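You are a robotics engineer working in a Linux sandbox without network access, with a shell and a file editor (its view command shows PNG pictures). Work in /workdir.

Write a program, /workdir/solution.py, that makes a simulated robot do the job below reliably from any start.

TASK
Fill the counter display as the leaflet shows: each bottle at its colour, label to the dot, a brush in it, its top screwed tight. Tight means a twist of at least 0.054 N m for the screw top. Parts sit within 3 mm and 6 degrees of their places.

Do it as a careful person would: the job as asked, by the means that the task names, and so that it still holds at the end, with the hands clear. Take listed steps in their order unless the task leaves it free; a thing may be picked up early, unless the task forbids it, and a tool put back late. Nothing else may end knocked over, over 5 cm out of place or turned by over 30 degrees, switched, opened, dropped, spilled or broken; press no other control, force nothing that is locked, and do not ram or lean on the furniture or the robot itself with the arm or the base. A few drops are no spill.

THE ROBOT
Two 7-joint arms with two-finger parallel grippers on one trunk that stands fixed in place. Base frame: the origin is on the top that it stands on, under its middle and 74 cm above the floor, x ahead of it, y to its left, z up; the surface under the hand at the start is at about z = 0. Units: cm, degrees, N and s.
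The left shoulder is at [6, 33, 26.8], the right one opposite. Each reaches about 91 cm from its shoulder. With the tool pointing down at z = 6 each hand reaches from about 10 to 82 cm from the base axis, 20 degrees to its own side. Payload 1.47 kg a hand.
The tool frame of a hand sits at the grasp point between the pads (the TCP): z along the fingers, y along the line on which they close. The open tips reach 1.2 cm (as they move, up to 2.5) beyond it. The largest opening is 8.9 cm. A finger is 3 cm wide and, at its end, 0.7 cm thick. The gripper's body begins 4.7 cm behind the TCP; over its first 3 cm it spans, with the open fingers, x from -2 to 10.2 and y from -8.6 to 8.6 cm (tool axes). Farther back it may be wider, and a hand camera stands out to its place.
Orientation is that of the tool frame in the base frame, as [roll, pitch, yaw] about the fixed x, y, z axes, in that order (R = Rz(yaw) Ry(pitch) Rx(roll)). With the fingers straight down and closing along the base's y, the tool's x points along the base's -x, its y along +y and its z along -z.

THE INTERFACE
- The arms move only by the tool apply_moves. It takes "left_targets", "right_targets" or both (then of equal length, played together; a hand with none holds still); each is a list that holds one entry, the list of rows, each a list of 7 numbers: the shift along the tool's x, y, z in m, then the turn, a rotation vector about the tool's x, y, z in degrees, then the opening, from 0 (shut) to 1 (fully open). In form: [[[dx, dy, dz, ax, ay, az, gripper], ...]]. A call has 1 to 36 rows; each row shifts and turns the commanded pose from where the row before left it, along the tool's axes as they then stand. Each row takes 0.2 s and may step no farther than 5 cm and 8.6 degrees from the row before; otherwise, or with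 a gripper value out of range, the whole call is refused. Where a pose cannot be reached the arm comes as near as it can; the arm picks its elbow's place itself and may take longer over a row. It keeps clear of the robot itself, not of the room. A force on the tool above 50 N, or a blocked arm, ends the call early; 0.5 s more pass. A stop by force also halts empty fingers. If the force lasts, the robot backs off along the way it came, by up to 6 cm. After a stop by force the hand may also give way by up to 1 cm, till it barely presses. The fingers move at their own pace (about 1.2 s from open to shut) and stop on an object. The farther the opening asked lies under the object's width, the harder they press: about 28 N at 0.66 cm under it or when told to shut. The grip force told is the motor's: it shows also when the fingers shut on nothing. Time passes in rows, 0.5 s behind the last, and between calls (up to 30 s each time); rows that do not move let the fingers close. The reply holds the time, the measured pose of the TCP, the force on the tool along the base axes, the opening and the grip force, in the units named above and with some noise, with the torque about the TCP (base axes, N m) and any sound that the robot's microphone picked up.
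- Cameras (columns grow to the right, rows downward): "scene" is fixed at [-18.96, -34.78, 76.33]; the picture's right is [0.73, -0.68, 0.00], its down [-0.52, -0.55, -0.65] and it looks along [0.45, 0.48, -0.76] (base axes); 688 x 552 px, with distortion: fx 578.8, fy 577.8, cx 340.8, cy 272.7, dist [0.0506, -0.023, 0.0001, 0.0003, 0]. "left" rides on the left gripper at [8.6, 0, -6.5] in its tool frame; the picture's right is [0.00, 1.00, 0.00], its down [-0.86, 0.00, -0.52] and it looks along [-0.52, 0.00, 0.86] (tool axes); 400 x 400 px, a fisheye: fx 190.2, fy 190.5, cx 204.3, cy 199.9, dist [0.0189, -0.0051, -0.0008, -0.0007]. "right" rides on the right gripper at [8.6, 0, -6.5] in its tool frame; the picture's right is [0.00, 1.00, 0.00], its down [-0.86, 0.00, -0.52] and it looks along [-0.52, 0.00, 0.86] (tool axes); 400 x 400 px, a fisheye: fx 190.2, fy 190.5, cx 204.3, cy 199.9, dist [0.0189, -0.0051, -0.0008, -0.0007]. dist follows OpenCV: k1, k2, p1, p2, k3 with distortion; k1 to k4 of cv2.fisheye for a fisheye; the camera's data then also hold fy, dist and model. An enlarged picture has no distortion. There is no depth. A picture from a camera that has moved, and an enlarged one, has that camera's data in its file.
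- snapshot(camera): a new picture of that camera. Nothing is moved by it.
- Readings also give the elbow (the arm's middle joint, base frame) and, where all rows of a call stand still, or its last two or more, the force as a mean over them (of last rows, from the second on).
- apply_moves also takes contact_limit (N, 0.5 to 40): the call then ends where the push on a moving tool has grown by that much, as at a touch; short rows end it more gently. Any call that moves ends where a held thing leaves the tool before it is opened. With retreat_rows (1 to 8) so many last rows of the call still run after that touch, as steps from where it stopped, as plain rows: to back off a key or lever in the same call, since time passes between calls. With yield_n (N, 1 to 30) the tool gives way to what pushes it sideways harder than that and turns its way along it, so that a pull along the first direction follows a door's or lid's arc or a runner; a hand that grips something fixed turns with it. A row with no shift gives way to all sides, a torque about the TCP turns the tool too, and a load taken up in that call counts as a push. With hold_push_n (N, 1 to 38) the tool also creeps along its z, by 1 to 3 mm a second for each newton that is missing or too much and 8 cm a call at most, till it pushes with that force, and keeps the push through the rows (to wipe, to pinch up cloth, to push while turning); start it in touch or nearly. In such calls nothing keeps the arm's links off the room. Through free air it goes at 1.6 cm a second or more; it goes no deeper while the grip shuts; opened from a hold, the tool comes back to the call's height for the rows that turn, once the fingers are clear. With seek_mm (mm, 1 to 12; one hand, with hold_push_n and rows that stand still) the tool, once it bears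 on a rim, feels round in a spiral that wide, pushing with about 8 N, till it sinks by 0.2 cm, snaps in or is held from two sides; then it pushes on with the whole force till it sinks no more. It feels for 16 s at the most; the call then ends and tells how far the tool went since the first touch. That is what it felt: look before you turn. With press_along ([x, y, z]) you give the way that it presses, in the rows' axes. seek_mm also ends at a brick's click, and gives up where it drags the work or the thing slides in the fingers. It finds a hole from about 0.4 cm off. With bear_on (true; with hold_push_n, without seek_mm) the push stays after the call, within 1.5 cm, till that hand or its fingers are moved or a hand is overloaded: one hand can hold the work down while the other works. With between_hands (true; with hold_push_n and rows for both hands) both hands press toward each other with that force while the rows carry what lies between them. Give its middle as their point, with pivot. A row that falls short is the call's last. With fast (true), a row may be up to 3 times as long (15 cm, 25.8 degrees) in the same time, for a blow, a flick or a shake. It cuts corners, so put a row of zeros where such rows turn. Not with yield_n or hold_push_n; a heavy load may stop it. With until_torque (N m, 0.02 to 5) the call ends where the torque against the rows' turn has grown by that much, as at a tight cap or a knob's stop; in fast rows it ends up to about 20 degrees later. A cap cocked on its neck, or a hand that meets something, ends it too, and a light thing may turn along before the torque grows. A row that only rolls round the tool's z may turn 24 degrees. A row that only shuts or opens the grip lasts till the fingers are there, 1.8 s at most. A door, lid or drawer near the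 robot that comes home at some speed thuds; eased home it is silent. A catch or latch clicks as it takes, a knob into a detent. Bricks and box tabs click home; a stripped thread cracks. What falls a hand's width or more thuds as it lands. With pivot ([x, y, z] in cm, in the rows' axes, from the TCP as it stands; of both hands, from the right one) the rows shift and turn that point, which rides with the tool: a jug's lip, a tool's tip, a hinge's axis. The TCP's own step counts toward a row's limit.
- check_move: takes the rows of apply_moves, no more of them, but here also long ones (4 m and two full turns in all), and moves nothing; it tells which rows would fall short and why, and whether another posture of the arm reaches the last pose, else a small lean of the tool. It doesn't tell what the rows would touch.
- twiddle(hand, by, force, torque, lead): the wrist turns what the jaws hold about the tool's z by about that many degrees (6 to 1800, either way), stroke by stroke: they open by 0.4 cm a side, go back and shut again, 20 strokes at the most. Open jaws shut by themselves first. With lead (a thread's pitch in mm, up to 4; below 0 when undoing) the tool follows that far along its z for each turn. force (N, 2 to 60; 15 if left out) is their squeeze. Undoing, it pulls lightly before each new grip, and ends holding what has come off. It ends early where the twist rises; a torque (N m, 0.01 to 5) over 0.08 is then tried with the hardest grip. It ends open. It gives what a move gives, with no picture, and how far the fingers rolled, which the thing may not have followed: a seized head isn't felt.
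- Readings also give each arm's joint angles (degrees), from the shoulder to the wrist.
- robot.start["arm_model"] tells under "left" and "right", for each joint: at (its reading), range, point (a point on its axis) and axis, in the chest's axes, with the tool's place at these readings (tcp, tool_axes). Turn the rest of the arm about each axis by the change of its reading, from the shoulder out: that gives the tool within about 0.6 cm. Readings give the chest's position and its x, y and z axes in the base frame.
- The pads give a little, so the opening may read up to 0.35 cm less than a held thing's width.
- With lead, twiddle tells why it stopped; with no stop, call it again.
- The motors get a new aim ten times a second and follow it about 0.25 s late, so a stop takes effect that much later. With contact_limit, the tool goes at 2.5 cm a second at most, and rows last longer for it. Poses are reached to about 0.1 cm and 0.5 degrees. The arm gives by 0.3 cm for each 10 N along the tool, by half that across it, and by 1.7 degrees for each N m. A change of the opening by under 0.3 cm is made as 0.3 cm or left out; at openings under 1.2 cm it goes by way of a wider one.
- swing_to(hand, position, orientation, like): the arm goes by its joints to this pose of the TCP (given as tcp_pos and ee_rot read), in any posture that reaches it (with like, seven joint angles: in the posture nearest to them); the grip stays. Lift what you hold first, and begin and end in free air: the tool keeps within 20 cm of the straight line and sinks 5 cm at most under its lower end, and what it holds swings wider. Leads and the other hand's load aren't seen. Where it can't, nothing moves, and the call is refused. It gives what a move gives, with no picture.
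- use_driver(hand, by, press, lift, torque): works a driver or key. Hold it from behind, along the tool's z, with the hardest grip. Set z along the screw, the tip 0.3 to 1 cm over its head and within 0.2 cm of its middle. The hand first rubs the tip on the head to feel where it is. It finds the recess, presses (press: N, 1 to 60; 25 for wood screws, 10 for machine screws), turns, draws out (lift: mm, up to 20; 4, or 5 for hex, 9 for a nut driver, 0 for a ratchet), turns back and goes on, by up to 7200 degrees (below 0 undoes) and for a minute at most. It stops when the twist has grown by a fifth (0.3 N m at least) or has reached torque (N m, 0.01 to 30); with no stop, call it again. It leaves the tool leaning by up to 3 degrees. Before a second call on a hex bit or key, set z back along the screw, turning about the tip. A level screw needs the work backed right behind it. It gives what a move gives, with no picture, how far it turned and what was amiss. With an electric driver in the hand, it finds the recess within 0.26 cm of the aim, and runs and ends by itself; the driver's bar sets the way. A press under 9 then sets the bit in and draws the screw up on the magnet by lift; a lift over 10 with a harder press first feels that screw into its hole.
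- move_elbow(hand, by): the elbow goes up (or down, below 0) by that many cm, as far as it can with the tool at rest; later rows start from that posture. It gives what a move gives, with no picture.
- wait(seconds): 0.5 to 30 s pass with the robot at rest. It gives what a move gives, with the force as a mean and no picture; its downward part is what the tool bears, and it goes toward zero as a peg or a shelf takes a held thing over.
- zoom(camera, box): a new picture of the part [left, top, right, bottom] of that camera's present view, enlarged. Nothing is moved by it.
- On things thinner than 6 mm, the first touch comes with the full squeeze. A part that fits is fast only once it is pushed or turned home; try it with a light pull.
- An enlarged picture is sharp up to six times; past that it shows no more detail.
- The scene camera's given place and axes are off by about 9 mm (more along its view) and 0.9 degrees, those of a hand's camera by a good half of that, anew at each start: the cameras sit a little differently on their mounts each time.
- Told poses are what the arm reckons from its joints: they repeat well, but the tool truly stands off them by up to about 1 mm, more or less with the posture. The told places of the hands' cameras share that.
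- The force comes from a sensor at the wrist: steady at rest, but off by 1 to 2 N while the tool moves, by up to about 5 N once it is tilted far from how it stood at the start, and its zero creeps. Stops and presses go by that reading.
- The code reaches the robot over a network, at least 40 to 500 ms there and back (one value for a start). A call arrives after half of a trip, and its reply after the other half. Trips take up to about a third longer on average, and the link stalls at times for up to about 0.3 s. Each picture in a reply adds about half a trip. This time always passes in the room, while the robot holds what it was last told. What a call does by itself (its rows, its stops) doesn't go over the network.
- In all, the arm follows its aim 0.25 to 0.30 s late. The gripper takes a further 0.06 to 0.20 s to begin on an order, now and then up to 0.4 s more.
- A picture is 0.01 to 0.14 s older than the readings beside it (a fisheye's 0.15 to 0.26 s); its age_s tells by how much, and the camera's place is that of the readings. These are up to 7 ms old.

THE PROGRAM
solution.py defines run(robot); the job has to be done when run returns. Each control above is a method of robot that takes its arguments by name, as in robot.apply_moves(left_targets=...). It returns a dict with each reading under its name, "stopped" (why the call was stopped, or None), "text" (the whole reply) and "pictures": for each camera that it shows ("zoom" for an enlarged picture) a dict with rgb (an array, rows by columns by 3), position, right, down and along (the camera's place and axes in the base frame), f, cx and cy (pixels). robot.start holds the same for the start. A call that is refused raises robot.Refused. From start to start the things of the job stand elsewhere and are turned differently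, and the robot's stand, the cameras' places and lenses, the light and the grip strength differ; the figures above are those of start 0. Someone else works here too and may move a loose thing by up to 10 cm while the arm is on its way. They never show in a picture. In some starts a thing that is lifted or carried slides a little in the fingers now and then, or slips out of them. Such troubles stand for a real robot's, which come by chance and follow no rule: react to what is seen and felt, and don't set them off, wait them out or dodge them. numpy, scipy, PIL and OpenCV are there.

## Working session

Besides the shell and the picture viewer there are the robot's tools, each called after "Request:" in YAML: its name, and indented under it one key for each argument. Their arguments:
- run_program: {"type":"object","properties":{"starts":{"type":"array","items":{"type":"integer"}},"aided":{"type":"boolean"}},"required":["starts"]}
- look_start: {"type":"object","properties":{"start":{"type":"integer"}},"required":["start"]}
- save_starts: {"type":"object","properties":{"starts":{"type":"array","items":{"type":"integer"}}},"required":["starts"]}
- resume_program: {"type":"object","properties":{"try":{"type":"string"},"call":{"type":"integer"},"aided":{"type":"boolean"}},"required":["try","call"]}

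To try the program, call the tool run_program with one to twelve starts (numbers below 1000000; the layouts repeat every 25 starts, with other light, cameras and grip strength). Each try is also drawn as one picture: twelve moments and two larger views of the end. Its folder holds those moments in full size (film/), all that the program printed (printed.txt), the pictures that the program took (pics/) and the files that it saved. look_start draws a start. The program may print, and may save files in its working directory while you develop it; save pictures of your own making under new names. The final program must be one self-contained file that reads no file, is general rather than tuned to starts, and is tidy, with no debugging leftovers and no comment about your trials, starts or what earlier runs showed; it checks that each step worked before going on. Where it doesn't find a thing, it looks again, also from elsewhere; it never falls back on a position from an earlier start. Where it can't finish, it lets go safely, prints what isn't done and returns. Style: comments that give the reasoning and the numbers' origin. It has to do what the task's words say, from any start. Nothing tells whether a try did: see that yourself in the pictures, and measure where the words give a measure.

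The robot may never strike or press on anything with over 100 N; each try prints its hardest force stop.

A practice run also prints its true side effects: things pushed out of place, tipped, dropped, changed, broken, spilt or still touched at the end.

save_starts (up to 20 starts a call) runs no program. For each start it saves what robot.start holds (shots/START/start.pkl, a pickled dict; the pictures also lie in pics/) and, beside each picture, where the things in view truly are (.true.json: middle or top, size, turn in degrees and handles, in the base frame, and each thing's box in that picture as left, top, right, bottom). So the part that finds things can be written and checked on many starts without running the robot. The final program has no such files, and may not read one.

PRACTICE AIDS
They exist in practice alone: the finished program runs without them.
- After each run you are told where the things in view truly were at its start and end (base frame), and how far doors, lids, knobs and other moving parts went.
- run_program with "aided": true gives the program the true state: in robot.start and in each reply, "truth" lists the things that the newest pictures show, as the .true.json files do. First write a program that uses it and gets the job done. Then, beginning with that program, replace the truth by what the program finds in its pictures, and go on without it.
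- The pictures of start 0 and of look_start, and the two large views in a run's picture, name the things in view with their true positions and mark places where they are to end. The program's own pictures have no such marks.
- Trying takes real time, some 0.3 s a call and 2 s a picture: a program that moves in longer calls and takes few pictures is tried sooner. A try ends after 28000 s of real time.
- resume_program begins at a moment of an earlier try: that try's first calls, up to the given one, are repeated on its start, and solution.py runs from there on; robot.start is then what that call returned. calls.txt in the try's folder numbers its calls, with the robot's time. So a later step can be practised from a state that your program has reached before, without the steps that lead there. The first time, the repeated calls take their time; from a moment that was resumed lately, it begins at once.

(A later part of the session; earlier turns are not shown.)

```bash
cd /workdir; cat src/40_hand.py
```

```text
# ======================================================================================
# Moving a hand and looking with it
# ======================================================================================

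class Link:
    """The robot's controls, with its newest readings."""

    def __init__(self, robot):
        self.robot, self.readings = robot, robot.start

    def call(self, control, **arguments):
        try:
            reply = getattr(self.robot, control)(**arguments)
        except self.robot.Refused as refusal:
            raise Refusal(str(refusal)) from refusal
        if "left_tcp_pos" in reply:
            self.readings = reply
        return reply


class Hand:
    def __init__(self, link, side):
        self.link, self.side = link, side
        self.arm = Kinematics(link.readings, side)
        self.mount = Mount()
        self.lens = link.readings["pictures"][side]
        self.aim = self.pose    # the commanded pose, from which rows count
        self.asked = min(self.opening, FULL_OPENING)
        self.load = None        # the thing that it holds
        self.hold = None        # that thing's pose in the tool frame
        self.failed_postures = []

    def reading(self, name):
        return np.array(self.link.readings[f"{self.side}_{name}"], float)

    @property
    def pose(self):
        turned = Rotation.from_euler("xyz", self.reading("ee_rot"), degrees=True)
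        return Pose(self.reading("tcp_pos"), turned.as_matrix())

    @property
    def posture(self):
        return self.reading("joint angles")

    @property
    def opening(self):
        return float(self.reading("gripper_width"))

    def rows(self, path):
        return [[*(a.local(b.p) / 100).tolist(), *rotvec(a.R.T @ b.R).tolist(),
                 self.asked / FULL_OPENING] for a, b in zip(path, path[1:])]

    def move(self, *poses, step=4.0, angle=8.0, rest=1, **limits):
        """Go straight through the poses and rest some rows. Tells if a limit stopped it."""
        path = along_path([self.aim, *poses], step, angle) + [poses[-1]] * rest
        for first in range(0, len(path) - 1, 36):
            part = path[first:first + 37]
            targets = {f"{self.side}_targets": [self.rows(part)]}
            stopped = self.link.call("apply_moves", **targets, **limits)["stopped"]
            self.aim = part[-1]
            if stopped:
                # After a stop the commanded pose lies on the path, as far as the tool got.
                here = self.pose
                self.aim = min(along_path(part, 0.02, 0.25),
                               key=lambda p: norm(vec(*p.gap(here)) * (1, 0.1)))
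            distance, turned = self.aim.gap(self.pose)
            # The commanded pose isn't told and drifts from the sum of the rows, while the
            # measured one sticks some 0.03 cm off it: halfway between them is the best guess.
            astray = distance > 0.6 or turned > 3.0
            self.aim = self.aim.toward(self.pose, 1.0 if astray else 0.5)
            if stopped:
                return stopped
            if astray:
                raise Trouble(f"the {self.side} hand fell short by {distance:.1f} cm")
        return None

    def check_reach(self, *poses):
        """Ask the robot whether it would get through these poses: it keeps clear of itself."""
        rows = self.rows(along_path([self.aim, *poses], 2.0, 20.0))
        reply = self.link.call("check_move", **{f"{self.side}_targets": [rows]})
        if "fall short" in reply["text"]:
            self.failed_postures.append(self.posture)
            raise Refusal(f"the {self.side} arm would fall short from this posture")

    def grip(self, opening):
        self.asked = float(np.clip(opening, 0.0, FULL_OPENING))
        targets = {f"{self.side}_targets": [self.rows([self.aim, self.aim])]}
        self.link.call("apply_moves", **targets)

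    def swing(self, posture, pose=None):
        """Go by the joints to a posture; its pose may be given more exactly."""
        pose = pose or self.arm.pose(posture)
        angles = Rotation.from_matrix(pose.R).as_euler("xyz", degrees=True)
        reply = self.link.call("swing_to", hand=self.side, position=pose.p.tolist(),
                               orientation=angles.tolist(), like=posture.tolist())
        distance, turned = pose.gap(self.pose)
        if reply["stopped"] or distance > 1.0 or turned > 4.0:
            self.aim = self.pose
            raise Trouble(f"the {self.side} arm's swing ended early: {reply['stopped']}")
        self.aim = pose

    def snapshot(self):
        data = self.link.call("snapshot", camera=self.side)["pictures"][self.side]
        return Picture(data, self.pose, self.mount)

    def zoom(self, point, radius):
        """An enlarged picture of a ball about a point, or None if that is out of view."""
        direction = Pose(self.pose.at(self.mount.place), self.pose.R @ CAMERA_AXES).local(point)
        whole = Picture(self.lens, self.pose, self.mount)
        middle, size = whole.pixels(direction), min(whole.rgb.shape[:2])
        if not whole.inside(middle, 20):
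            return None
        # Enlarging more than six times shows no more detail.
        half = np.clip(whole.focal[0] * np.arctan(radius / norm(direction)), size / 12, size / 3)
        middle = np.clip(middle, half, size - half)
        box = [int(round(v)) for v in (*(middle - half), *(middle + half))]
        data = self.link.call("zoom", camera=self.side, box=box)["pictures"]["zoom"]
        return Picture(data, self.pose, self.mount)
```

```bash
cd /workdir; cat src/50_room.py src/80_plan.py
```

```text
# ======================================================================================
# The room, and ways through it
# ======================================================================================

# The robot's own fixed parts: the post with its plate, pole and head, and for each arm
# a flange, a column and the plugs behind it.
POLE = Pose((0, 0, 11), rot("y", -16.7))
FIXTURES = [(Pose((0, 0, 2)), (10, 10, 4), 5), (Pose((0, 0, 6)), (8, 8, 5), 4),
            (Pose((-2, 0, 9.3)), (18, 5.6, 3.6), 0), (POLE @ Pose((0, 0, 35)), (3.4, 3.4, 72), 1.7),
            (Pose((-20, 0, 81)), (16, 16, 12), 0)]
for _y in (-33, 33):
    FIXTURES += [(Pose((6, _y, 0.5)), (12.7, 12.7, 1.0), 6.35),
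                 (Pose((6, _y, 8)), (9.4, 9.4, 16), 4.7), (Pose((-1, _y, 3)), (7, 5, 4), 1)]

# The air to leave round each part. The links get most: the robot picks its elbow's place.
FINGER_AIR, BODY_AIR, LINK_AIR, ROBOT_AIR, WALL_AIR = 0.1, 0.5, 2.0, 0.6, 1.5
TRAVEL_AIR = 1.5    # added on the way from one place to another
SWING_AIR = 3.2     # swing_to refuses ways that pass nearer to the robot than about this
HIGHEST_THING = 12.0
# Away from its work a hand stays over the height of a bottle, as one may have been moved.
TRAVEL_FLOOR = 5.2
# The leaflet's stand and the risers stand along the far side of the table.
FURNITURE_FROM, FURNITURE_HEIGHT = 40.0, 28.0


class Furniture:
    """All the space on the far side through which no picture has seen the table or a thing."""

    def __init__(self, pictures, things):
        self.corner = vec(FURNITURE_FROM - 12, -110, 0.5)
        cells = grid(np.arange(62), np.arange(221), np.arange(FURNITURE_HEIGHT + 12)) + self.corner
        filled = (cells[..., 0] >= FURNITURE_FROM) & (cells[..., 2] < FURNITURE_HEIGHT)
        for picture in pictures:
            camera = picture.camera
            depth = cv2.erode(picture.bare, np.ones((2, 2))) * 1000
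            for pose, size, _ in (box for thing in things for box in thing.boxes()):
                corners = pose.at(box_corners(vec(*size) + 1.4))
                if pose.p[0] > FURNITURE_FROM - 15 and camera.local(corners)[:, 2].min() > 3:
                    cover = np.zeros_like(depth)
                    cv2.fillConvexPoly(cover, cv2.convexHull(np.int32(picture.project(corners))),
                                       norm(pose.p - camera.p) + max(size) / 2 + 1)
                    depth = np.maximum(depth, cover)
            depth = cv2.erode(depth, np.ones((2, 2)))
            seen = cells[filled]
            filled[filled] = picture.sample(depth, seen) < norm(seen - camera.p)
        # Small clouds in the air are only where the hands stood in the way of each view.
        parts, _ = ndimage.label(ndimage.binary_opening(filled, np.ones((2, 2, 1))))
        filled = (parts > 0) & (np.bincount(parts.ravel())[parts] > 1000)
        self.field = ndimage.distance_transform_edt(~filled) - 0.8

    def distance(self, points):
        cells = np.moveaxis(points - self.corner, -1, 0)
        return ndimage.map_coordinates(self.field, cells, order=1, mode="nearest")


class Room:
    """What is known to be in the hands' way."""

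    def __init__(self, hands):
        self.hands, self.things = hands, []
        # Nothing is assumed about the room beyond the part of the top that was seen.
        self.sides = [-52.0, 52.0]
        self.furniture = None   # a Furniture, once it has been mapped

    def all(self, kind):
        return [thing for thing in self.things if thing.kind == kind]

    def shift(self, thing, pose):
        """Note a thing's new pose; what sits in it goes along."""
        for rider in self.things:
            if rider.base is thing:
                rider.pose = pose @ thing.pose.inverse() @ rider.pose
        thing.pose = pose

    def other(self, hand):
        return next(other for other in self.hands if other is not hand)

    def parking(self, hand, work):
        """A posture out of the other hand's way: the arm stands up over its base.

        The shoulder is broad, so it turns its narrow side to work that is close by.
        """
        to_work = hand.arm.mirror @ (work - hand.arm.shoulder)
        posture = vec(0, -25, 0, 55, 0, 35, 0)
        parked = np.abs(hand.posture - posture)[1:].max() < 20
        posture[0] = hand.posture[0] if parked else np.clip(hand.posture[0], -90, 90)
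        if norm(to_work[:2]) < 28:
            narrow = np.clip(heading(to_work), -170, 170)
            if not parked or abs(narrow - posture[0]) > 12:
                posture[0] = narrow
        return hand.posture if parked and posture[0] == hand.posture[0] else posture

    def distance(self, points, solids, floor):
        """From points to a floor, the walls, the furniture and the given solids."""
        x, y, z = np.moveaxis(points, -1, 0)
        d = np.minimum(z - floor, np.minimum(y - self.sides[0], self.sides[1] - y) - WALL_AIR)
        if self.furniture is None:
            d = np.minimum(d, np.minimum(z - HIGHEST_THING, np.maximum(FURNITURE_FROM - x, z - FURNITURE_HEIGHT)))
        else:
            d = np.minimum(d, self.furniture.distance(points))
        low = z < HIGHEST_THING + 10
        if solids is not None and low.any():
            d[low] = np.minimum(d[low], solids.distance(points[low]))
        return d


class Obstacles:
    """The room as one arm meets it, with the other arm in a given posture."""

    fixtures = Solids(FIXTURES)

    def __init__(self, room, hand, other_posture, skip=()):
        self.room, self.hand, self.arm = room, hand, hand.arm
        self.floor, self.robot_air = 0.0, ROBOT_AIR
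        boxes = [box for thing in room.things if thing not in skip and thing is not hand.load
                 for box in thing.boxes()]
        self.solids = Solids(boxes) if boxes else None
        other = room.other(hand)
        tcp, R, links = other.arm.forward(other_posture[None])
        balls = hand_balls(FULL_OPENING)[FINGER_BALLS // 2 - 5:]
        self.other = (np.vstack([links[0], Pose(tcp[0], R[0]).at(balls[:, :3])]),
                      np.concatenate([BALLS[:, 3], balls[:, 3] + 2.0]))

    def for_swings(self, more_air=0.0):
        wider = copy.copy(self)
        wider.floor, wider.robot_air = TRAVEL_FLOOR, SWING_AIR + more_air
        return wider

    @staticmethod
    def between(points, radii, others, other_radii):
        square = (np.sum(points ** 2, axis=-1)[..., None] - 2 * points @ others.swapaxes(-1, -2)
                  + np.sum(others ** 2, axis=-1)[..., None, :])
        return (np.sqrt(np.abs(square)) - radii[:, None] - other_radii).min(axis=(-1, -2))

    def airs_of(self, points, radii, air):
        """For each set of balls, the spare air in the room and the distance to the robot."""
        return ((self.room.distance(points, self.solids, self.floor) - radii - air).min(axis=-1),
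                np.minimum((self.fixtures.distance(points) - radii).min(axis=-1) + 0.4,
                           self.between(points, radii, *self.other)))

    def hand_airs(self, tcp, R, balls):
        points = tcp[:, None] + balls[:, :3] @ R.swapaxes(1, 2)
        air = np.full(len(balls), BODY_AIR)
        air[:FINGER_BALLS] = FINGER_AIR
        return (*self.airs_of(points, balls[:, 3], air), points)

    def arm_airs(self, q, balls):
        tcp, R, links = self.arm.forward(q)
        *airs, points = self.hand_airs(tcp, R, balls)
        moving = BALL_LINK >= 3
        room, robot = np.minimum(airs, self.airs_of(links[:, moving], BALLS[moving, 3], LINK_AIR))
        ends = [(points, balls[:, 3], 4), (links[:, BALL_LINK == 6], BALLS[BALL_LINK == 6, 3], 3),
                (links[:, BALL_LINK == 5], BALLS[BALL_LINK == 5, 3], 1)]
        for middles, radii, last_link in ends:
            inner = BALL_LINK <= last_link
            robot = np.minimum(robot, self.between(middles, radii, links[:, inner], BALLS[inner, 3]))
        return room, robot

    def arm_spare(self, q, balls):
        """The spare air in each posture; below zero, something is too close."""
        room, robot = self.arm_airs(q, balls)
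        return np.minimum(room, 2 * (robot - self.robot_air))

    def sees(self, posture, camera, target):
        """Whether the line of sight passes everything, this arm included."""
        line = np.linspace(target + UP * 0.5, camera, 40)[:-8]
        width = np.full(len(line), 0.4)
        links = self.arm.forward(posture[None])[2][0]
        blocks = [self.fixtures.distance(line).min() - 0.4, self.between(line, width, *self.other),
                  self.between(line, width, links, BALLS[:, 3])]
        if self.solids is not None:
            blocks.append(self.solids.distance(line).min() - 0.4)
        return min(blocks) > 0

    def way_out(self, posture, balls, more_air=0.0):
        """The nearest posture, in a straight line from this one, that has room for a swing."""
        wider = self.for_swings(more_air)
        if wider.arm_spare(posture[None], balls)[0] >= 0:
            return posture
        start = self.arm.pose(posture)
        least = min(0.0, self.arm_spare(posture[None], balls)[0] - 0.05)
        ways = vec(UP, *[unit(level(yaw) + UP * rise)
                         for rise in (1, 0) for yaw in range(0, 360, 30)])
        q = np.tile(posture, (len(ways), 1))
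        for distance in range(2, 21, 2):
            reached = self.arm.follow(q, Pose(start.p + distance * ways, start.R))
            fine = (self.arm.slack(reached) > 1) & (np.abs(reached - q).max(axis=1) < 20)
            q, ways = reached[fine], ways[fine]
            fine = self.arm_spare(q, balls) >= least if len(q) else []
            q, ways = q[fine], ways[fine]
            if not len(q):
                return None
            spare = wider.arm_spare(q, balls)
            if spare.max() >= 0:
                return q[spare.argmax()]
        return None

    def postures(self, poses, balls, count=1):
        """The best postures that lead straight through the poses, as (cost, first, last)."""
        path = along_path(poses, 3.0, 20.0)
        room, robot, _ = self.hand_airs(np.array([pose.p for pose in path]),
                                        np.array([pose.R for pose in path]), balls)
        if room.min() < 0 or robot.min() < ROBOT_AIR:
            return []
        first = self.arm.inverse(poses[0])
        first = first[self.arm.slack(first) > 3]
        # An upright elbow (third and fifth joint near zero) keeps the arm over the things
        # and clear of the post; a straight wrist or arm makes the joints race.
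        cost = (np.abs(first[:, [2, 4]]).sum(axis=1) / 120 + np.abs(first[:, 0]) / 400
                + np.abs(first - self.hand.posture).max(axis=1) / 500
                + np.maximum(25 - np.abs(first[:, 5]), 0) / 10
                + np.maximum(50 - first[:, 3], 0) / 10)
        for failed in self.hand.failed_postures:
            cost += 6 * np.maximum(1 - np.abs(first - failed).max(axis=1) / 40, 0)
        alive, q = np.arange(len(first)), first
        least = np.tile(vec(1.5, SWING_AIR + 0.5), (len(first), 1))
        for pose in path:
            if not len(alive):
                return []
            reached = self.arm.follow(q, pose)
            fine = (self.arm.slack(reached) > 2) & (np.abs(reached - q).max(axis=1) < 30)
            alive, q = alive[fine], reached[fine]
            if len(alive):
                least[alive] = np.minimum(least[alive], np.transpose(self.arm_airs(q, balls)))
                cost[alive] += np.maximum(10 - self.arm.slack(q), 0) / (10 * len(path))
                fine = np.all(least[alive] >= (0, ROBOT_AIR), axis=1)
                alive, q = alive[fine], q[fine]
        cost = cost[alive] + (vec(1.5, SWING_AIR + 0.5) - least[alive]) @ (0.8, 1.0)
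        best = ((cost[i], first[alive[i]], q[i]) for i in np.argsort(cost)[:count + 1])
        return list(itertools.islice((ends for ends in best if all(
            self.way_out(end, balls) is not None for end in ends[1:len(poses) + 1])), count))

    def free_roll(self, posture, balls, way):
        """How many degrees the tool can roll about its z, one way (1) or the other (-1)."""
        start, q = self.arm.pose(posture), [posture]
        for angle in range(15, 346, 15):
            reached = self.arm.follow(q[-1][None], start @ upright((0, 0, 0), way * angle))[0]
            if self.arm.slack(reached) < 1.5 or np.abs(reached - q[-1]).max() > 25:
                break
            q.append(reached)
        spare = self.arm_spare(np.array(q), balls)
        return 15 * (np.argmin(np.append(spare >= min(0, spare[0] - 0.05), False)) - 1)

    def route(self, goal, balls, keep_up, seed):
        """Postures that lead from the present one to the goal by straight joint moves.

        keep_up is a direction in the tool frame that has to stay about upright.
        """
        start = self.hand.posture
        ends = np.array([start, goal])
        end_places, end_axes, _ = self.arm.forward(ends)
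        end_spares = self.arm_spare(ends, balls) - 0.1
        # The wrist can't change over to its other side (the sixth joint's sign) without a lean.
        lean = 0.9 if start[5] * goal[5] > 0 and seed < 2 else 0.35
        if keep_up is not None:
            lean = min(lean, (end_axes @ keep_up)[:, 2].min() - 0.05)

        def is_free(a, b):
            q = np.linspace(a, b, int(np.abs(b - a)[:6].max() / 2 + abs(b - a)[6] / 6) + 3)
            tcp, R, _ = self.arm.forward(q)
            if keep_up is not None and (R @ keep_up)[:, 2].min() < lean:
                return False
            # Near either end the way can't be roomier than that end itself.
            need = (end_spares + 0.1 * norm(tcp[:, None] - end_places)).min(axis=1)
            need = np.minimum(need, TRAVEL_AIR if seed < 2 else 0.3)
            return all((self.arm_spare(q[part], balls) >= need[part]).all()
                       for part in (np.s_[::5], np.s_[:]))

        def lifted(q, by):
            pose = self.arm.pose(q).shifted(by)
            if keep_up is not None and lean > 0.5:
                now = pose.R @ keep_up
                pose.R = turn(np.degrees(np.cross(now, UP))) @ pose.R
            return self.arm.follow(q[None], pose, 8)[0]

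        if is_free(start, goal):
            return [goal]
        # Two trees grow from the ends, first just upward and then ever more at random.
        random = np.random.default_rng(seed)
        trees = [[[start]], [[goal]]]
        for attempt in range(400):
            side = attempt % 2
            if attempt < 8:
                via = lifted(ends[side], UP * (5, 10, 16, 24)[attempt // 2])
            else:
                spread = min(attempt / 2, 50)
                via = start + random.uniform(-0.1, 1.1) * (goal - start)
                via = lifted(via + random.normal(0, spread, 7), UP * random.uniform(0, 15))
            if self.arm.slack(via) < 3 or self.arm_spare(via[None], balls)[0] < 0:
                continue
            links = [next((branch for branch in sorted(tree, key=lambda b: (
                len(b) * 40 + norm(b[-1] - via)))[:3] if is_free(branch[-1], via)), None)
                for tree in trees]
            if all(links):
                way = links[0] + [via] + links[1][::-1]
                for i in range(len(way) - 2, 0, -1):
                    if is_free(way[i - 1], way[i + 1]):
                        del way[i]
                return way[1:]
            for tree, branch in zip(trees, links):
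                if branch:
                    tree.append(branch + [via])
        return None


def ranked(options, solve, most=600):
    """Solutions in the order of their whole cost, solving no more options than needed.

    options are (cost, option); solve(option) gives None or (further cost, solution).
    """
    solved = []
    for index, (cost, option) in enumerate(sorted(options, key=lambda pair: pair[0])[:most]):
        while solved and solved[0][0] < cost + 0.5:
            yield heapq.heappop(solved)[2]
        answer = solve(option)
        if answer is not None:
            heapq.heappush(solved, (cost + answer[0], index, answer[1]))
    yield from (solution for _, _, solution in sorted(solved))


class Mover:
    """Takes a hand to a posture, after the other arm has got out of the way."""

    def __init__(self, room):
        self.room, self.working = room, None

    def obstacles(self, hand, work=None, skip=()):
        """With the other arm as it stands, or as it will be parked for work at this place."""
        other = self.room.other(hand)
        posture = other.posture if work is None else self.room.parking(other, work)
        return Obstacles(self.room, hand, posture, skip)

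    @staticmethod
    def balls(hand):
        balls = hand_balls(hand.asked if hand.load is None else hand.opening)
        if hand.load is None:
            return balls
        load = vec(*LOAD_BALLS[hand.load.kind])
        return np.vstack([balls, np.c_[hand.hold.at(load[:, :3]), load[:, 3]]])

    def travel(self, hand, goal, pose=None):
        """Swing to a posture; out of a cramped place and into one, go in a straight line."""
        obstacles, balls = self.obstacles(hand), self.balls(hand)
        pose = pose or hand.arm.pose(goal)
        is_open_bottle = hand.load is not None and hand.load.kind == "bottle"
        for attempt in range(4):
            more_air = (0.0, 1.5, 0.0, 3.0)[attempt]
            out, entry = (obstacles.way_out(q, balls, more_air) for q in (hand.posture, goal))
            if out is not None and np.any(out != hand.posture):
                by = hand.arm.pose(out).p - hand.arm.pose(hand.posture).p
                hand.move(hand.aim.shifted(by), rest=0)
            way = obstacles.for_swings(more_air).route(
                goal if entry is None else entry, balls,
                hand.hold.R[:, 2] if is_open_bottle else None, attempt)
            try:
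                for posture in self.short_swings(hand, way or []):
                    hand.swing(posture, pose if np.all(posture == goal) else None)
            except Refusal:
                continue
            if way is not None:
                if np.any(way[-1] != goal):
                    hand.move(pose, rest=0)
                return
        hand.failed_postures.append(goal)
        raise Trouble(f"there is no free way for the {hand.side} arm")

    @staticmethod
    def short_swings(hand, way):
        """The way in swings so short that the robot takes them instead of finding its own."""
        for a, b in zip([hand.posture] + way, way):
            for count in itertools.count(1):
                q = np.linspace(a, b, 4 * count + 1)
                tcp = hand.arm.forward(q)[0]
                bulge = tcp[2::4] - (tcp[:-1:4] + tcp[4::4]) / 2
                if norm(bulge).max() < 8 and bulge[:, 2].min() > -2:
                    break
            yield from (*q[4:-1:4], b)

    def park(self, hand, work):
        posture = self.room.parking(hand, work)
        if np.abs(posture - hand.posture).max() < 1:
            return
        q = np.linspace(np.append(hand.posture[0], posture[1:]), posture, 12)
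        if self.obstacles(hand).for_swings().arm_spare(q, self.balls(hand)).min() < 0:
            self.stand_back(self.room.other(hand))
        self.travel(hand, posture)

    def stand_back(self, hand):
        """Take a hand to its own side, so that the other shoulder has room to turn."""
        obstacles = self.obstacles(hand)
        for yaw in (0, 45, -45, 90, -90, 180):
            pose = Pose((32, 0.6 * hand.arm.shoulder[1], 26), rot("z", yaw) @ hand.aim.R)
            for _, posture, _ in obstacles.postures([pose], self.balls(hand)):
                return self.travel(hand, posture, pose)
        return None

    def go(self, hand, posture, pose, work):
        self.park(self.room.other(hand), work)
        self.working = hand
        self.travel(hand, posture, pose)

    def cost_of(self, hand):
        """Changing hands takes time."""
        return 0.0 if hand is self.working else 0.8


# ======================================================================================
# Choosing a hand, a grasp and a place
# ======================================================================================

PAD = 1.55      # half a pad's width
HOVER = 7.0     # how far before its work a hand stops to look

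WIDTHS = {"bottle": BOTTLE_WIDTH, "top": TOP_WIDTH, "brush": HEAD_WIDTH, "card": CARD_THICKNESS}
# Openings to come down with and to let go with. The latter clear the neighbouring pockets.
OPEN = {"bottle": 4.6, "top": 3.4, "brush": 2.5, "card": 3.0}
LET_GO = {"bottle": 3.6, "top": 2.9, "brush": 2.2, "card": 1.5}

# Grips as (lean of the tool from the thing's axis, height of the pads' lowest corner over
# the thing's foot, how far their other corner reaches past the axis). The heights clear a
# pocket's rim, the table and the rack; the reach clears the table under a lying thing.
GRIPS = {"bottle": [(0, 1.6, PAD)] + [(lean, 1.45, 1.2) for lean in (15, 30, 45, 60)],
         "top": [(0, 1.2, PAD)] + [(lean, 0.35, 0.78) for lean in (30, 45, 60)],
         "brush": [(0, 4.4, PAD), (15, 4.4, 2.45), (30, 4.4, 2.15), (90, 4.4, 0.42)],
         "card": [(0, 8.2, PAD)]}
GRASP_YAWS = {"bottle": 90, "top": 15, "brush": 15, "card": 180}    # the step between them


def grasps(thing):
    """Tool poses in a thing's frame, with their costs."""
    for (lean, low, past), yaw, sign in itertools.product(
            GRIPS[thing.kind], range(0, 360, GRASP_YAWS[thing.kind]), (1, -1)):
        R = tool_down(yaw, sign * lean)
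        corner = sign * level(yaw) * (past - 2 * PAD * np.cos(np.radians(lean))) + UP * low
        tcp = corner + sign * PAD * R[:, 0] - tip_reach(WIDTHS[thing.kind]) * R[:, 2]
        _, closing, along = (thing.pose.R @ R)[2]
        # The pads stay level, and the fingers point down by 28 degrees at least.
        if (lean or sign > 0) and abs(closing) < 0.05 and along < -0.47:
            yield (lean / 25 if thing.is_upright else 2 * (1 + along)), Pose(tcp, R)


def backed(pose, by=HOVER):
    return pose @ Pose((0, 0, -by))


def lift_of(kind):
    """The card's foot has to pass over the tops in the display."""
    return 10.0 if kind == "card" else HOVER


class Planner:
    """Plans for one thing in the room as it stands. A plan is (cost, hand, posture, pose)."""

    def __init__(self, room, mover, thing):
        self.room, self.mover, self.thing = room, mover, thing
        self.display = room.all("display")[0].pose
        self.known = {}

    def homes(self, seat):
        """Poses in the display; a round thing may sit at any yaw."""
        yaws = range(0, 360, 30) if self.thing.kind in ("top", "brush") else [0]
        places = [(0.0, self.display @ upright(seat, yaw)) for yaw in yaws]
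        if self.thing.kind == "card":       # both of its faces bear the same print
            places.append((5.0, self.display @ upright(seat, 180)))
        return places

    def free_places(self):
        """Poses on the open table within both arms' reach. A top on its head is laid down."""
        points = grid(np.arange(16, 43, 3), np.arange(-45, 46, 3), [3]).reshape(-1, 3)
        others = [thing for thing in self.room.things if thing is not self.thing]
        solids = Solids(FIXTURES + [box for thing in others for box in thing.boxes()])
        air = np.minimum(solids.distance(points), self.room.furniture.distance(points))
        reach = vec(*[norm((points - hand.arm.shoulder)[:, :2]) for hand in self.room.hands])
        cost = (np.maximum(9 - air, 0) / 3 + norm(points - self.thing.middle) / 40
                + np.maximum(reach.max(axis=0) - 58, 0) / 8
                + np.maximum(24 - reach.min(axis=0), 0) / 4)
        cost[(air < 3.5) | (norm((points - self.thing.middle)[:, :2]) < 4)] = np.inf
        stance = LYING["top"] if self.thing.pose.R[2, 2] < -0.9 else Pose()
        places = []
        while len(places) < 120 and np.isfinite(cost.min()):
            best = points[cost.argmin()]
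            places += [(cost.min(), upright(best * (1, 1, 0), yaw) @ stance)
                       for yaw in range(0, 360, 30)]
            cost[norm(points - best) < 7] = np.inf
        return places

    def reach_place(self, hand, tool, is_home):
        """The cost and the posture over a place where the tool is to let go."""
        kind, balls = self.thing.kind, hand_balls(LET_GO[self.thing.kind])
        obstacles = self.mover.obstacles(hand, tool.p, [self.thing])
        path = [tool.raised(lift_of(kind)), tool, backed(tool)]
        for cost, posture, _ in obstacles.postures(path, balls):
            if kind == "top" and is_home:
                down = hand.arm.follow(posture[None], tool.raised(0.6), 8)[0]
                back, forth = (obstacles.free_roll(down, balls, way) for way in (-1, 1))
                if back + forth < 45:
                    return None
                cost += (1 - min(forth, 150) / 150) + 150 / (back + forth) - 0.4
            return cost, posture
        return None

    def put(self, hand, grasp, places, is_home):
        """The best plan to put the thing at one of the places, or None."""
        if is_home and self.thing.kind == "top" and grasp.R[2, 2] > -0.99:
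            return None     # it is screwed on by rolling the tool

        def solve(option):
            cost, place = option
            tool = place @ grasp
            key = (hand.side, *np.round(tool.p, 1), *np.round(tool.R, 2).ravel())
                self.known[key] = self.reach_place(hand, tool, is_home)
            if self.known[key] is None:
                return None
            more, posture = self.known[key]
            return more, (cost + more, hand, posture, place)

        options = []
        for cost, place in places:
            # From the display's front the camera sees the dots, from behind the bottles.
            cost += is_home * 0.4 * (1 + (place @ grasp).R[:, 0] @ self.display.R[:, 1])
            if (place @ grasp).R[2, 2] < 0.1:
                options.append((cost, (cost, place)))
        return next(ranked(options, solve), None)

    def take(self, places, is_home):
        """The best plan to take the thing so that it can be put at one of the places."""
        thing = self.thing
        obstacles = {hand: self.mover.obstacles(hand, thing.middle, [thing])
                     for hand in self.room.hands}

        def solve(option):
            cost, hand, grasp = option
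            tool = thing.pose @ grasp
            path = [backed(tool), tool, tool.raised(lift_of(thing.kind))]
            for more, posture, _ in obstacles[hand].postures(path, hand_balls(OPEN[thing.kind])):
                onward = self.put(hand, grasp, places, is_home)
                if onward is not None:
                    return more + onward[0], (cost + more + onward[0], hand, posture, grasp)
            return None

        options = [(cost + self.mover.cost_of(hand), (cost, hand, grasp))
                   for cost, grasp in grasps(thing) for hand in self.room.hands]
        return next(ranked(options, solve), None)
```

```bash
cd /workdir; cat src/85_work.py src/90_job.py
```

```text
# ======================================================================================
# Taking and putting
# ======================================================================================

# Where a thing's foot sits in the display, and how high above that it would meet the rim
# which it has to pass: a pocket's, a neck's, a brush's head or the slot's.
SEAT_HEIGHTS = {"bottle": 1.2, "brush": 1.9, "top": 5.5}
RIMS = {"bottle": 1.0, "brush": 4.2, "top": 1.6, "card": 1.6}

THREAD_PITCH = 0.3
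# The task asks for 0.054 N m. The thread's own drag is 0.02, and it bottoms out at 0.1.
TIGHT = 0.088


def seat_of(kind, k):
    return SLOT if kind == "card" else vec(*POCKETS[k][:2], SEAT_HEIGHTS[kind])


def tries(spread, pitch, count):
    """Shifts along two axes, the likeliest first for errors of this spread."""
    steps = pitch * np.arange(-8, 9)
    shifts = grid(steps, steps).reshape(-1, 2)
    return shifts[np.argsort(norm(shifts / spread), kind="stable")[:count]]


class Worker:
    def __init__(self, room, mover, eyes):
        self.room, self.mover, self.eyes = room, mover, eyes

    def check_grip(self, hand):
        """The pads give a little, so the opening reads up to 0.35 cm under the width."""
        width = WIDTHS[hand.load.kind]
        if not width - min(0.45, 0.6 * width) < hand.opening < width + 0.3:
            thing, hand.load = hand.load, None
            raise Missing(thing, hand.pose.p)

    def take(self, thing, hand, posture, grasp):
        hand.grip(OPEN[thing.kind])
        self.mover.go(hand, posture, backed(thing.pose @ grasp), thing.middle)
        hand.move(backed(thing.pose @ grasp), rest=0)
        is_card = thing.kind == "card"
        picture = hand.zoom(thing.pose.at(CORES[thing.kind].mean(axis=0)), 9 if is_card else 4)
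        self.eyes.confirm(picture, thing)
        if read_marks(picture, thing):
            raise Trouble(f"the {thing.kind} is turned otherwise than it seemed")
        tool = thing.pose @ grasp
        hand.check_reach(backed(tool), tool, tool.raised(lift_of(thing.kind)))
        hand.move(backed(tool, HOVER - 2), rest=0)
        if hand.move(tool, contact_limit=5) and hand.pose.gap(tool)[0] > 0.3:
            hand.move(backed(tool), rest=0)
            raise Missing(thing, thing.middle)
        hand.grip(max(WIDTHS[thing.kind] - 0.8, 0))
        # The pads centre the thing between them, but along them it stays where it was.
        hand.hold = grasp.inverse().shifted(-tool.local(hand.pose.p) * (1, 0, 1))
        hand.load = thing
        dbg("gripped", thing.kind, hand.side, hand.opening, tool.local(hand.pose.p))  # DBG
        try:
            self.check_grip(hand)
        except Missing:
            hand.grip(OPEN[thing.kind])
            hand.move(backed(tool), rest=0)
            raise
        thing.base = thing.home = None
        hand.move(tool.raised(lift_of(thing.kind)), step=2.5, rest=0)
        self.check_grip(hand)
        hand.zoom(hand.pose.at(hand.hold.at(CORES[thing.kind].mean(axis=0))), 3.5)  # DBG

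    def let_go(self, hand, pose):
        """Open, note the thing's pose and draw back."""
        thing, hand.load = hand.load, None
        thing.pose = pose
        hand.grip(LET_GO[thing.kind])
        hand.move(backed(hand.aim, 3), step=1.5, rest=0)
        hand.move(backed(hand.aim, HOVER - 3), rest=0)

    def carry(self, hand, posture, place):
        """Bring the load over a place; gives the tool's pose for that place."""
        tool = place @ hand.hold.inverse()
        self.mover.go(hand, posture, tool.raised(lift_of(hand.load.kind)), tool.p)
        hand.move(tool.raised(lift_of(hand.load.kind)), rest=0)
        self.check_grip(hand)
        hand.check_reach(tool, backed(tool))
        hand.zoom(hand.pose.at(hand.hold.at(CORES[hand.load.kind].mean(axis=0))), 3.5)  # DBG
        return tool

    def touch_down(self, hand, tool, limit, step=4.0):
        """Go down to just under a pose; gives how far over it the hand met something."""
        hand.move(tool.raised(-0.3), step=step, contact_limit=limit)
        self.check_grip(hand)
        return hand.pose.p[2] - tool.p[2]

    def set_down(self, hand, posture, place):
        tool = self.carry(hand, posture, place)
        hand.move(tool.raised(1.5), rest=0)
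        hand.move(tool.raised(0.4), contact_limit=3, rest=0)
        height = hand.pose.p[2] - tool.p[2]
        if height < 0.55:
            height = self.touch_down(hand, tool, 2.5, 0.1)
        dbg("set down", hand.load.kind, height)  # DBG
        self.let_go(hand, place)

    def insert(self, hand, posture, place, k):
        """Put the load into the display, which is measured again from right over the place."""
        thing, display = hand.load, self.room.all("display")[0]
        seat = display.pose.inverse() @ place
        self.carry(hand, posture, place)
        self.eyes.measure_display(hand, seat.p)
        place = display.pose @ seat
        tool = place @ hand.hold.inverse()
        try:
            if thing.kind == "card":
                self.slot_in(hand, place)
            else:
                self.feel_in(hand, tool)
        except Trouble:
            hand.move(hand.aim.raised(tool.p[2] + HOVER - hand.aim.p[2]), rest=0)
            raise
        thing.base, thing.home = display, k
        if thing.kind == "top":
            self.screw(hand)
            place = place.raised(-0.6)
        self.let_go(hand, place)

    def feel_in(self, hand, tool):
        """Lower the load past its rim; where it lands on that, try a little beside it."""
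        kind = hand.load.kind
        # The pads fix the thing's place across them; along them it is known less well.
        along_pads = np.cross(tool.R[:, 1], UP)
        pitch = {"bottle": 0.09, "brush": 0.25, "top": 0.12}[kind]
        for along, across in tries((1.0, 0.55), pitch, 19):
            aim = tool.shifted(along * along_pads + across * tool.R[:, 1])
            hand.move(aim.raised(RIMS[kind] + 0.9), rest=0)
            height = self.touch_down(hand, aim, 4, 0.4)
            if 0.3 < height < RIMS[kind] - 0.3 and kind == "bottle":
                height = self.touch_down(hand, aim, 6, 0.3)     # it rubs on a wall
            dbg("feel", kind, along, across, height, aim.local(hand.pose.p), hand.reading("wrist_force"))  # DBG
            if height < 0.3:
                return
        raise Trouble(f"the {kind} doesn't go in")

    def slot_in(self, hand, place):
        """The slot is 0.1 cm wider and longer than the card, so one corner goes in first."""
        grasp = hand.hold.inverse()
        end = np.sign(grasp.R[0, 0])    # the end under the camera leads

        def tool(lean, inset, across, depth):
            """The card's leading corner so far from the slot's end and under its rim."""
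            corner = vec(end * CARD_LENGTH / 2, 0, 0)
            goal = corner + (-end * inset, across, RIMS["card"] - depth)
            return place @ Pose(goal, rot("y", end * lean)) @ Pose(-corner) @ grasp

        hand.move(tool(4, 0.7, 0, -5), rest=0)
        for _, across in tries((0.01, 1.0), 0.07, 15):
            hand.move(tool(4, 0.7, across, -0.9), rest=0)
            hand.move(tool(4, 0.7, across, -0.3), rest=0, step=0.3)
            height = self.touch_down(hand, tool(4, 0.7, across, 0.3), 2, 0.1)
            dbg("corner", across, height, hand.reading("wrist_force"), hand.reading("ft_torque"))  # DBG
            if height < -0.15:
                break
        else:
            raise Trouble("the card's corner doesn't find the slot")
        for press in (0.1, 0.25, 0.4):
            # Against the slot's end, so that the other corner comes down inside the slot.
            hand.move(tool(4, -press, across, 0.6), step=0.2, rest=1)
            dbg("wall", hand.reading("wrist_force"), hand.reading("ft_torque"))  # DBG
            stopped = hand.move(tool(0, -press, across, 0.6), angle=0.4, contact_limit=2.5)
            dbg("level", stopped, hand.reading("wrist_force"), hand.reading("ft_torque"), rotvec(tool(0, 0, 0, 0).R.T @ hand.pose.R))  # DBG
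            if not stopped:
                hand.move(tool(0, -press / 2, across, 0.7), rest=0)
                height = self.touch_down(hand, tool(0, 0, across, RIMS["card"]), 5, 0.2)
                dbg("card down", height, hand.reading("wrist_force"), hand.reading("ft_torque"))  # DBG
                if height < 0.25:
                    return
            hand.move(tool(4, 0.3, across, 0.6), angle=1.0, rest=0)
        raise Trouble("the card doesn't go down into the slot")

    def twist(self, hand):
        """The torque against a turn about the tool's z."""
        return -float(hand.reading("ft_torque") @ hand.pose.R[:, 2])

    def screw(self, hand):
        """Turn the top, stroke by stroke and down its thread, until it is tight."""
        obstacles = self.mover.obstacles(hand, skip=[hand.load])
        balls = hand_balls(LET_GO["top"])

        def roll(by, lead=1.0, **how):
            start = hand.aim
            stopped = hand.move(*[start @ upright((0, 0, lead * THREAD_PITCH * angle / 360), angle)
                                  for angle in np.linspace(0, by, 4)[1:]], **how)
            rolled = (start.inverse() @ hand.pose).yaw
            return stopped, by if not stopped else (rolled + 10) % 360 - 10

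        turned, snug = 0.0, False
        hand.grip(hand.asked)
        slack = self.twist(hand)
        for _ in range(60):
            room = obstacles.free_roll(hand.posture, balls, 1)
            if room < 15:
                hand.grip(LET_GO["top"])
                roll(-obstacles.free_roll(hand.posture, balls, -1), 0.0, angle=23.5)
                slack = self.twist(hand)
                hand.grip(TOP_WIDTH - 0.8)
            elif snug:
                turned += roll(5.0, rest=2)[1]
                dbg("creep", turned, round(self.twist(hand) - slack, 3))  # DBG
                if self.twist(hand) - slack > TIGHT:
                    return
            else:
                # The thread takes nearly two turns; its last part is taken slowly, as the
                # arm runs on for a quarter of a second after a stop.
                quick = turned < 440
                snug, rolled = roll(min(room, 450 - turned) if quick else room,
                                    angle=23.5 if quick else 9.0, until_torque=0.045)
                turned += rolled
                dbg("stroke", room, turned, snug, round(self.twist(hand) - slack, 3), hand.reading("wrist_force"), hand.pose.p[2])  # DBG
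            if turned > 1300:
                break
        hand.load.home = None
        raise Trouble("the top doesn't get tight")


# ======================================================================================
# The job
# ======================================================================================

class Job:
    def __init__(self, robot):
        self.link = Link(robot)
        self.room = Room([Hand(self.link, side) for side in ("left", "right")])
        self.mover = Mover(self.room)
        self.eyes = Eyes(self.room, self.mover)
        self.worker = Worker(self.room, self.mover, self.eyes)

    def loose(self, kind):
        return [thing for thing in self.room.all(kind) if thing.home is None]

    def filled(self, kind):
        return {thing.home for thing in self.room.all(kind)} - {None}

    def lacking(self):
        return sum(max(len(POCKETS) - len(self.room.all(kind)), 0)
                   for kind in ("bottle", "brush", "top"))

    def look_round(self):
        """Find the display, learn the cameras on it, and map the table on both sides."""
        room, eyes = self.room, self.eyes
        for hand in room.hands:
            hand.move(hand.aim.raised(max(33 - hand.aim.p[2], 0)), rest=0)
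            eyes.add(hand.snapshot())
        display = eyes.find_display()
        for hand in sorted(room.hands, key=self.mover.cost_of):
            display = eyes.learn_camera(hand, display)
            side = np.sign(hand.arm.shoulder[1])
            for x, y in ((46, 8), (46, 34), (22, 36)):
                eyes.overview(x, display.p[1] + side * y, hands=[hand])
            eyes.overview(12, side * 14, hands=[hand])
        room.things = [Thing("display", display)]
        table = TableMap(eyes.survey)
        self.find_blocks(table)
        room.furniture = Furniture(eyes.survey, room.things)
        self.find_small_things(table)
        room.furniture = Furniture(eyes.survey, room.things)

    def find_blocks(self, table):
        for kind in ("rack", "rest"):
            known = self.room.all(kind)
            others = [thing for thing in self.room.things if not known or known[0] not in
                      (thing, thing.base)]
            pose = table.find_block(kind, others)
            if pose is not None and known:
                if abs(wrap(pose.yaw - known[0].pose.yaw)) > 90:
                    pose = pose @ upright((0, 0, 0), 180)
                self.room.shift(known[0], pose)
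            elif pose is not None:
                block = Thing(kind, pose)
                rider, seats = ("brush", RACK_HOLES) if kind == "rack" else ("card", [UP * 0.6])
                self.room.things += [block] + [Thing(rider, pose @ Pose(p), block) for p in seats]

    def find_small_things(self, table, near=None, reach=None):
        misses = 0
        spots = table.spots(self.room.things)
        dbg("spots", np.array([score for score, _ in spots[:18]]))  # DBG
        for _, spot in spots:
            if not self.lacking() or misses >= 8:
                break
            if near is not None and norm((spot - near)[:2]) > reach:
                continue
            if any(norm((thing.middle - spot)[:2]) < 2.2 for thing in self.room.things):
                continue
            thing = self.eyes.examine(spot)
            if thing is None or any(norm(thing.middle - other.middle) < 1.5
                                    for other in self.room.things):
                misses += 1
            else:
                self.room.things.append(thing)

    def search(self, near):
        """Map the table again about a place."""
        self.eyes.survey = []
        x, y = np.clip(near[0], 10, 36), near[1]
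        for dx, dy in ((-6, -10), (10, 0), (-6, 10)):
            self.eyes.overview(x + dx, y + dy)
        table = TableMap(self.eyes.survey)
        self.find_small_things(table, near, 25)

    def pocket_for(self, thing):
        """A bottle goes by its colour; brushes and tops go into the next open bottle."""
        if thing.kind == "card":
            return 0
        if thing.kind == "bottle":
            bottles = self.room.all("bottle")
            dots = vec(*[np.median(seen, axis=0) for seen in self.eyes.dot_colours])
            rows, pockets = linear_sum_assignment(
                norm(vec(*[bottle.colour for bottle in bottles])[:, None] - dots))
            return dict(zip(rows, pockets)).get(bottles.index(thing))
        ready = self.filled("bottle" if thing.kind == "brush" else "brush")
        return min(ready - self.filled(thing.kind), default=None)

    def bring(self, thing):
        """One move of a thing: into the display if that can be done, else to a free place."""
        k = self.pocket_for(thing)
        hand = next((hand for hand in self.room.hands if hand.load is thing), None)
        if hand is None:
            if thing.kind == "card":
                picture = self.eyes.close_up(
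                    thing.middle, 11, lambda line: 4 - 4 * abs(line @ thing.pose.R[:, 1]),
                    [thing, thing.base])
                self.eyes.confirm(picture, thing)
            self.eyes.orient(thing)
            planner = Planner(self.room, self.mover, thing)
            plan = thing.is_oriented and planner.take(planner.homes(seat_of(thing.kind, k)), True)
            if not plan and thing.kind in ("bottle", "top"):
                plan = planner.take(planner.free_places(), False)
            if not plan:
                raise Trouble(f"no hand can take the {thing.kind}")
            _, hand, posture, grasp = plan
            dbg("TAKE", thing.kind, k, thing.middle, hand.side, plan[0], "lean", np.degrees(np.arccos(-grasp.R[2, 2] * 0.9999999)), posture.round())  # DBG
            self.worker.take(thing, hand, posture, grasp)
        planner = Planner(self.room, self.mover, thing)
        grasp = hand.hold.inverse()
        plan = thing.is_oriented and planner.put(hand, grasp, planner.homes(seat_of(thing.kind, k)), True)
        if plan:
            dbg("INSERT", plan[0], plan[2].round())  # DBG
            self.worker.insert(hand, *plan[2:], k)
            return
        plan = planner.put(hand, grasp, planner.free_places(), False)
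        if not plan:
            raise Trouble(f"there is no place for the {thing.kind}")
        dbg("SET", plan[0], plan[3].p, plan[2].round())  # DBG
        self.worker.set_down(hand, *plan[2:])

    def stage(self, kind):
        for _ in range(40):
            held = [hand.load for hand in self.room.hands if hand.load is not None]
            waiting = held or [thing for thing in self.loose(kind)
                               if thing.troubles < 4 and self.pocket_for(thing) is not None]
            if not waiting:
                return
            here = (self.mover.working or self.room.hands[0]).pose.p
            thing = min(waiting, key=lambda thing: (thing.troubles, norm(thing.middle - here)))
            try:
                self.bring(thing)
            except Trouble as trouble:
                dbg("TROUBLE", trouble); dump(self, "trouble")  # DBG
                thing.troubles += 1
                if thing.troubles > 5:
                    return
                if isinstance(trouble, Missing) and trouble.thing.kind in ("bottle", "top"):
                    self.room.things.remove(trouble.thing)
                    self.search(trouble.near)


def run(robot):
    job = Job(robot)
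    job.look_round()
    dump(job, "seen")  # DBG
    for kind in ("bottle", "brush", "top", "card"):
        job.stage(kind)
    for hand in job.room.hands:
        job.mover.park(hand, vec(60, 0, 0))
    print({kind: len(job.filled(kind)) for kind in ("bottle", "brush", "top", "card")})
```

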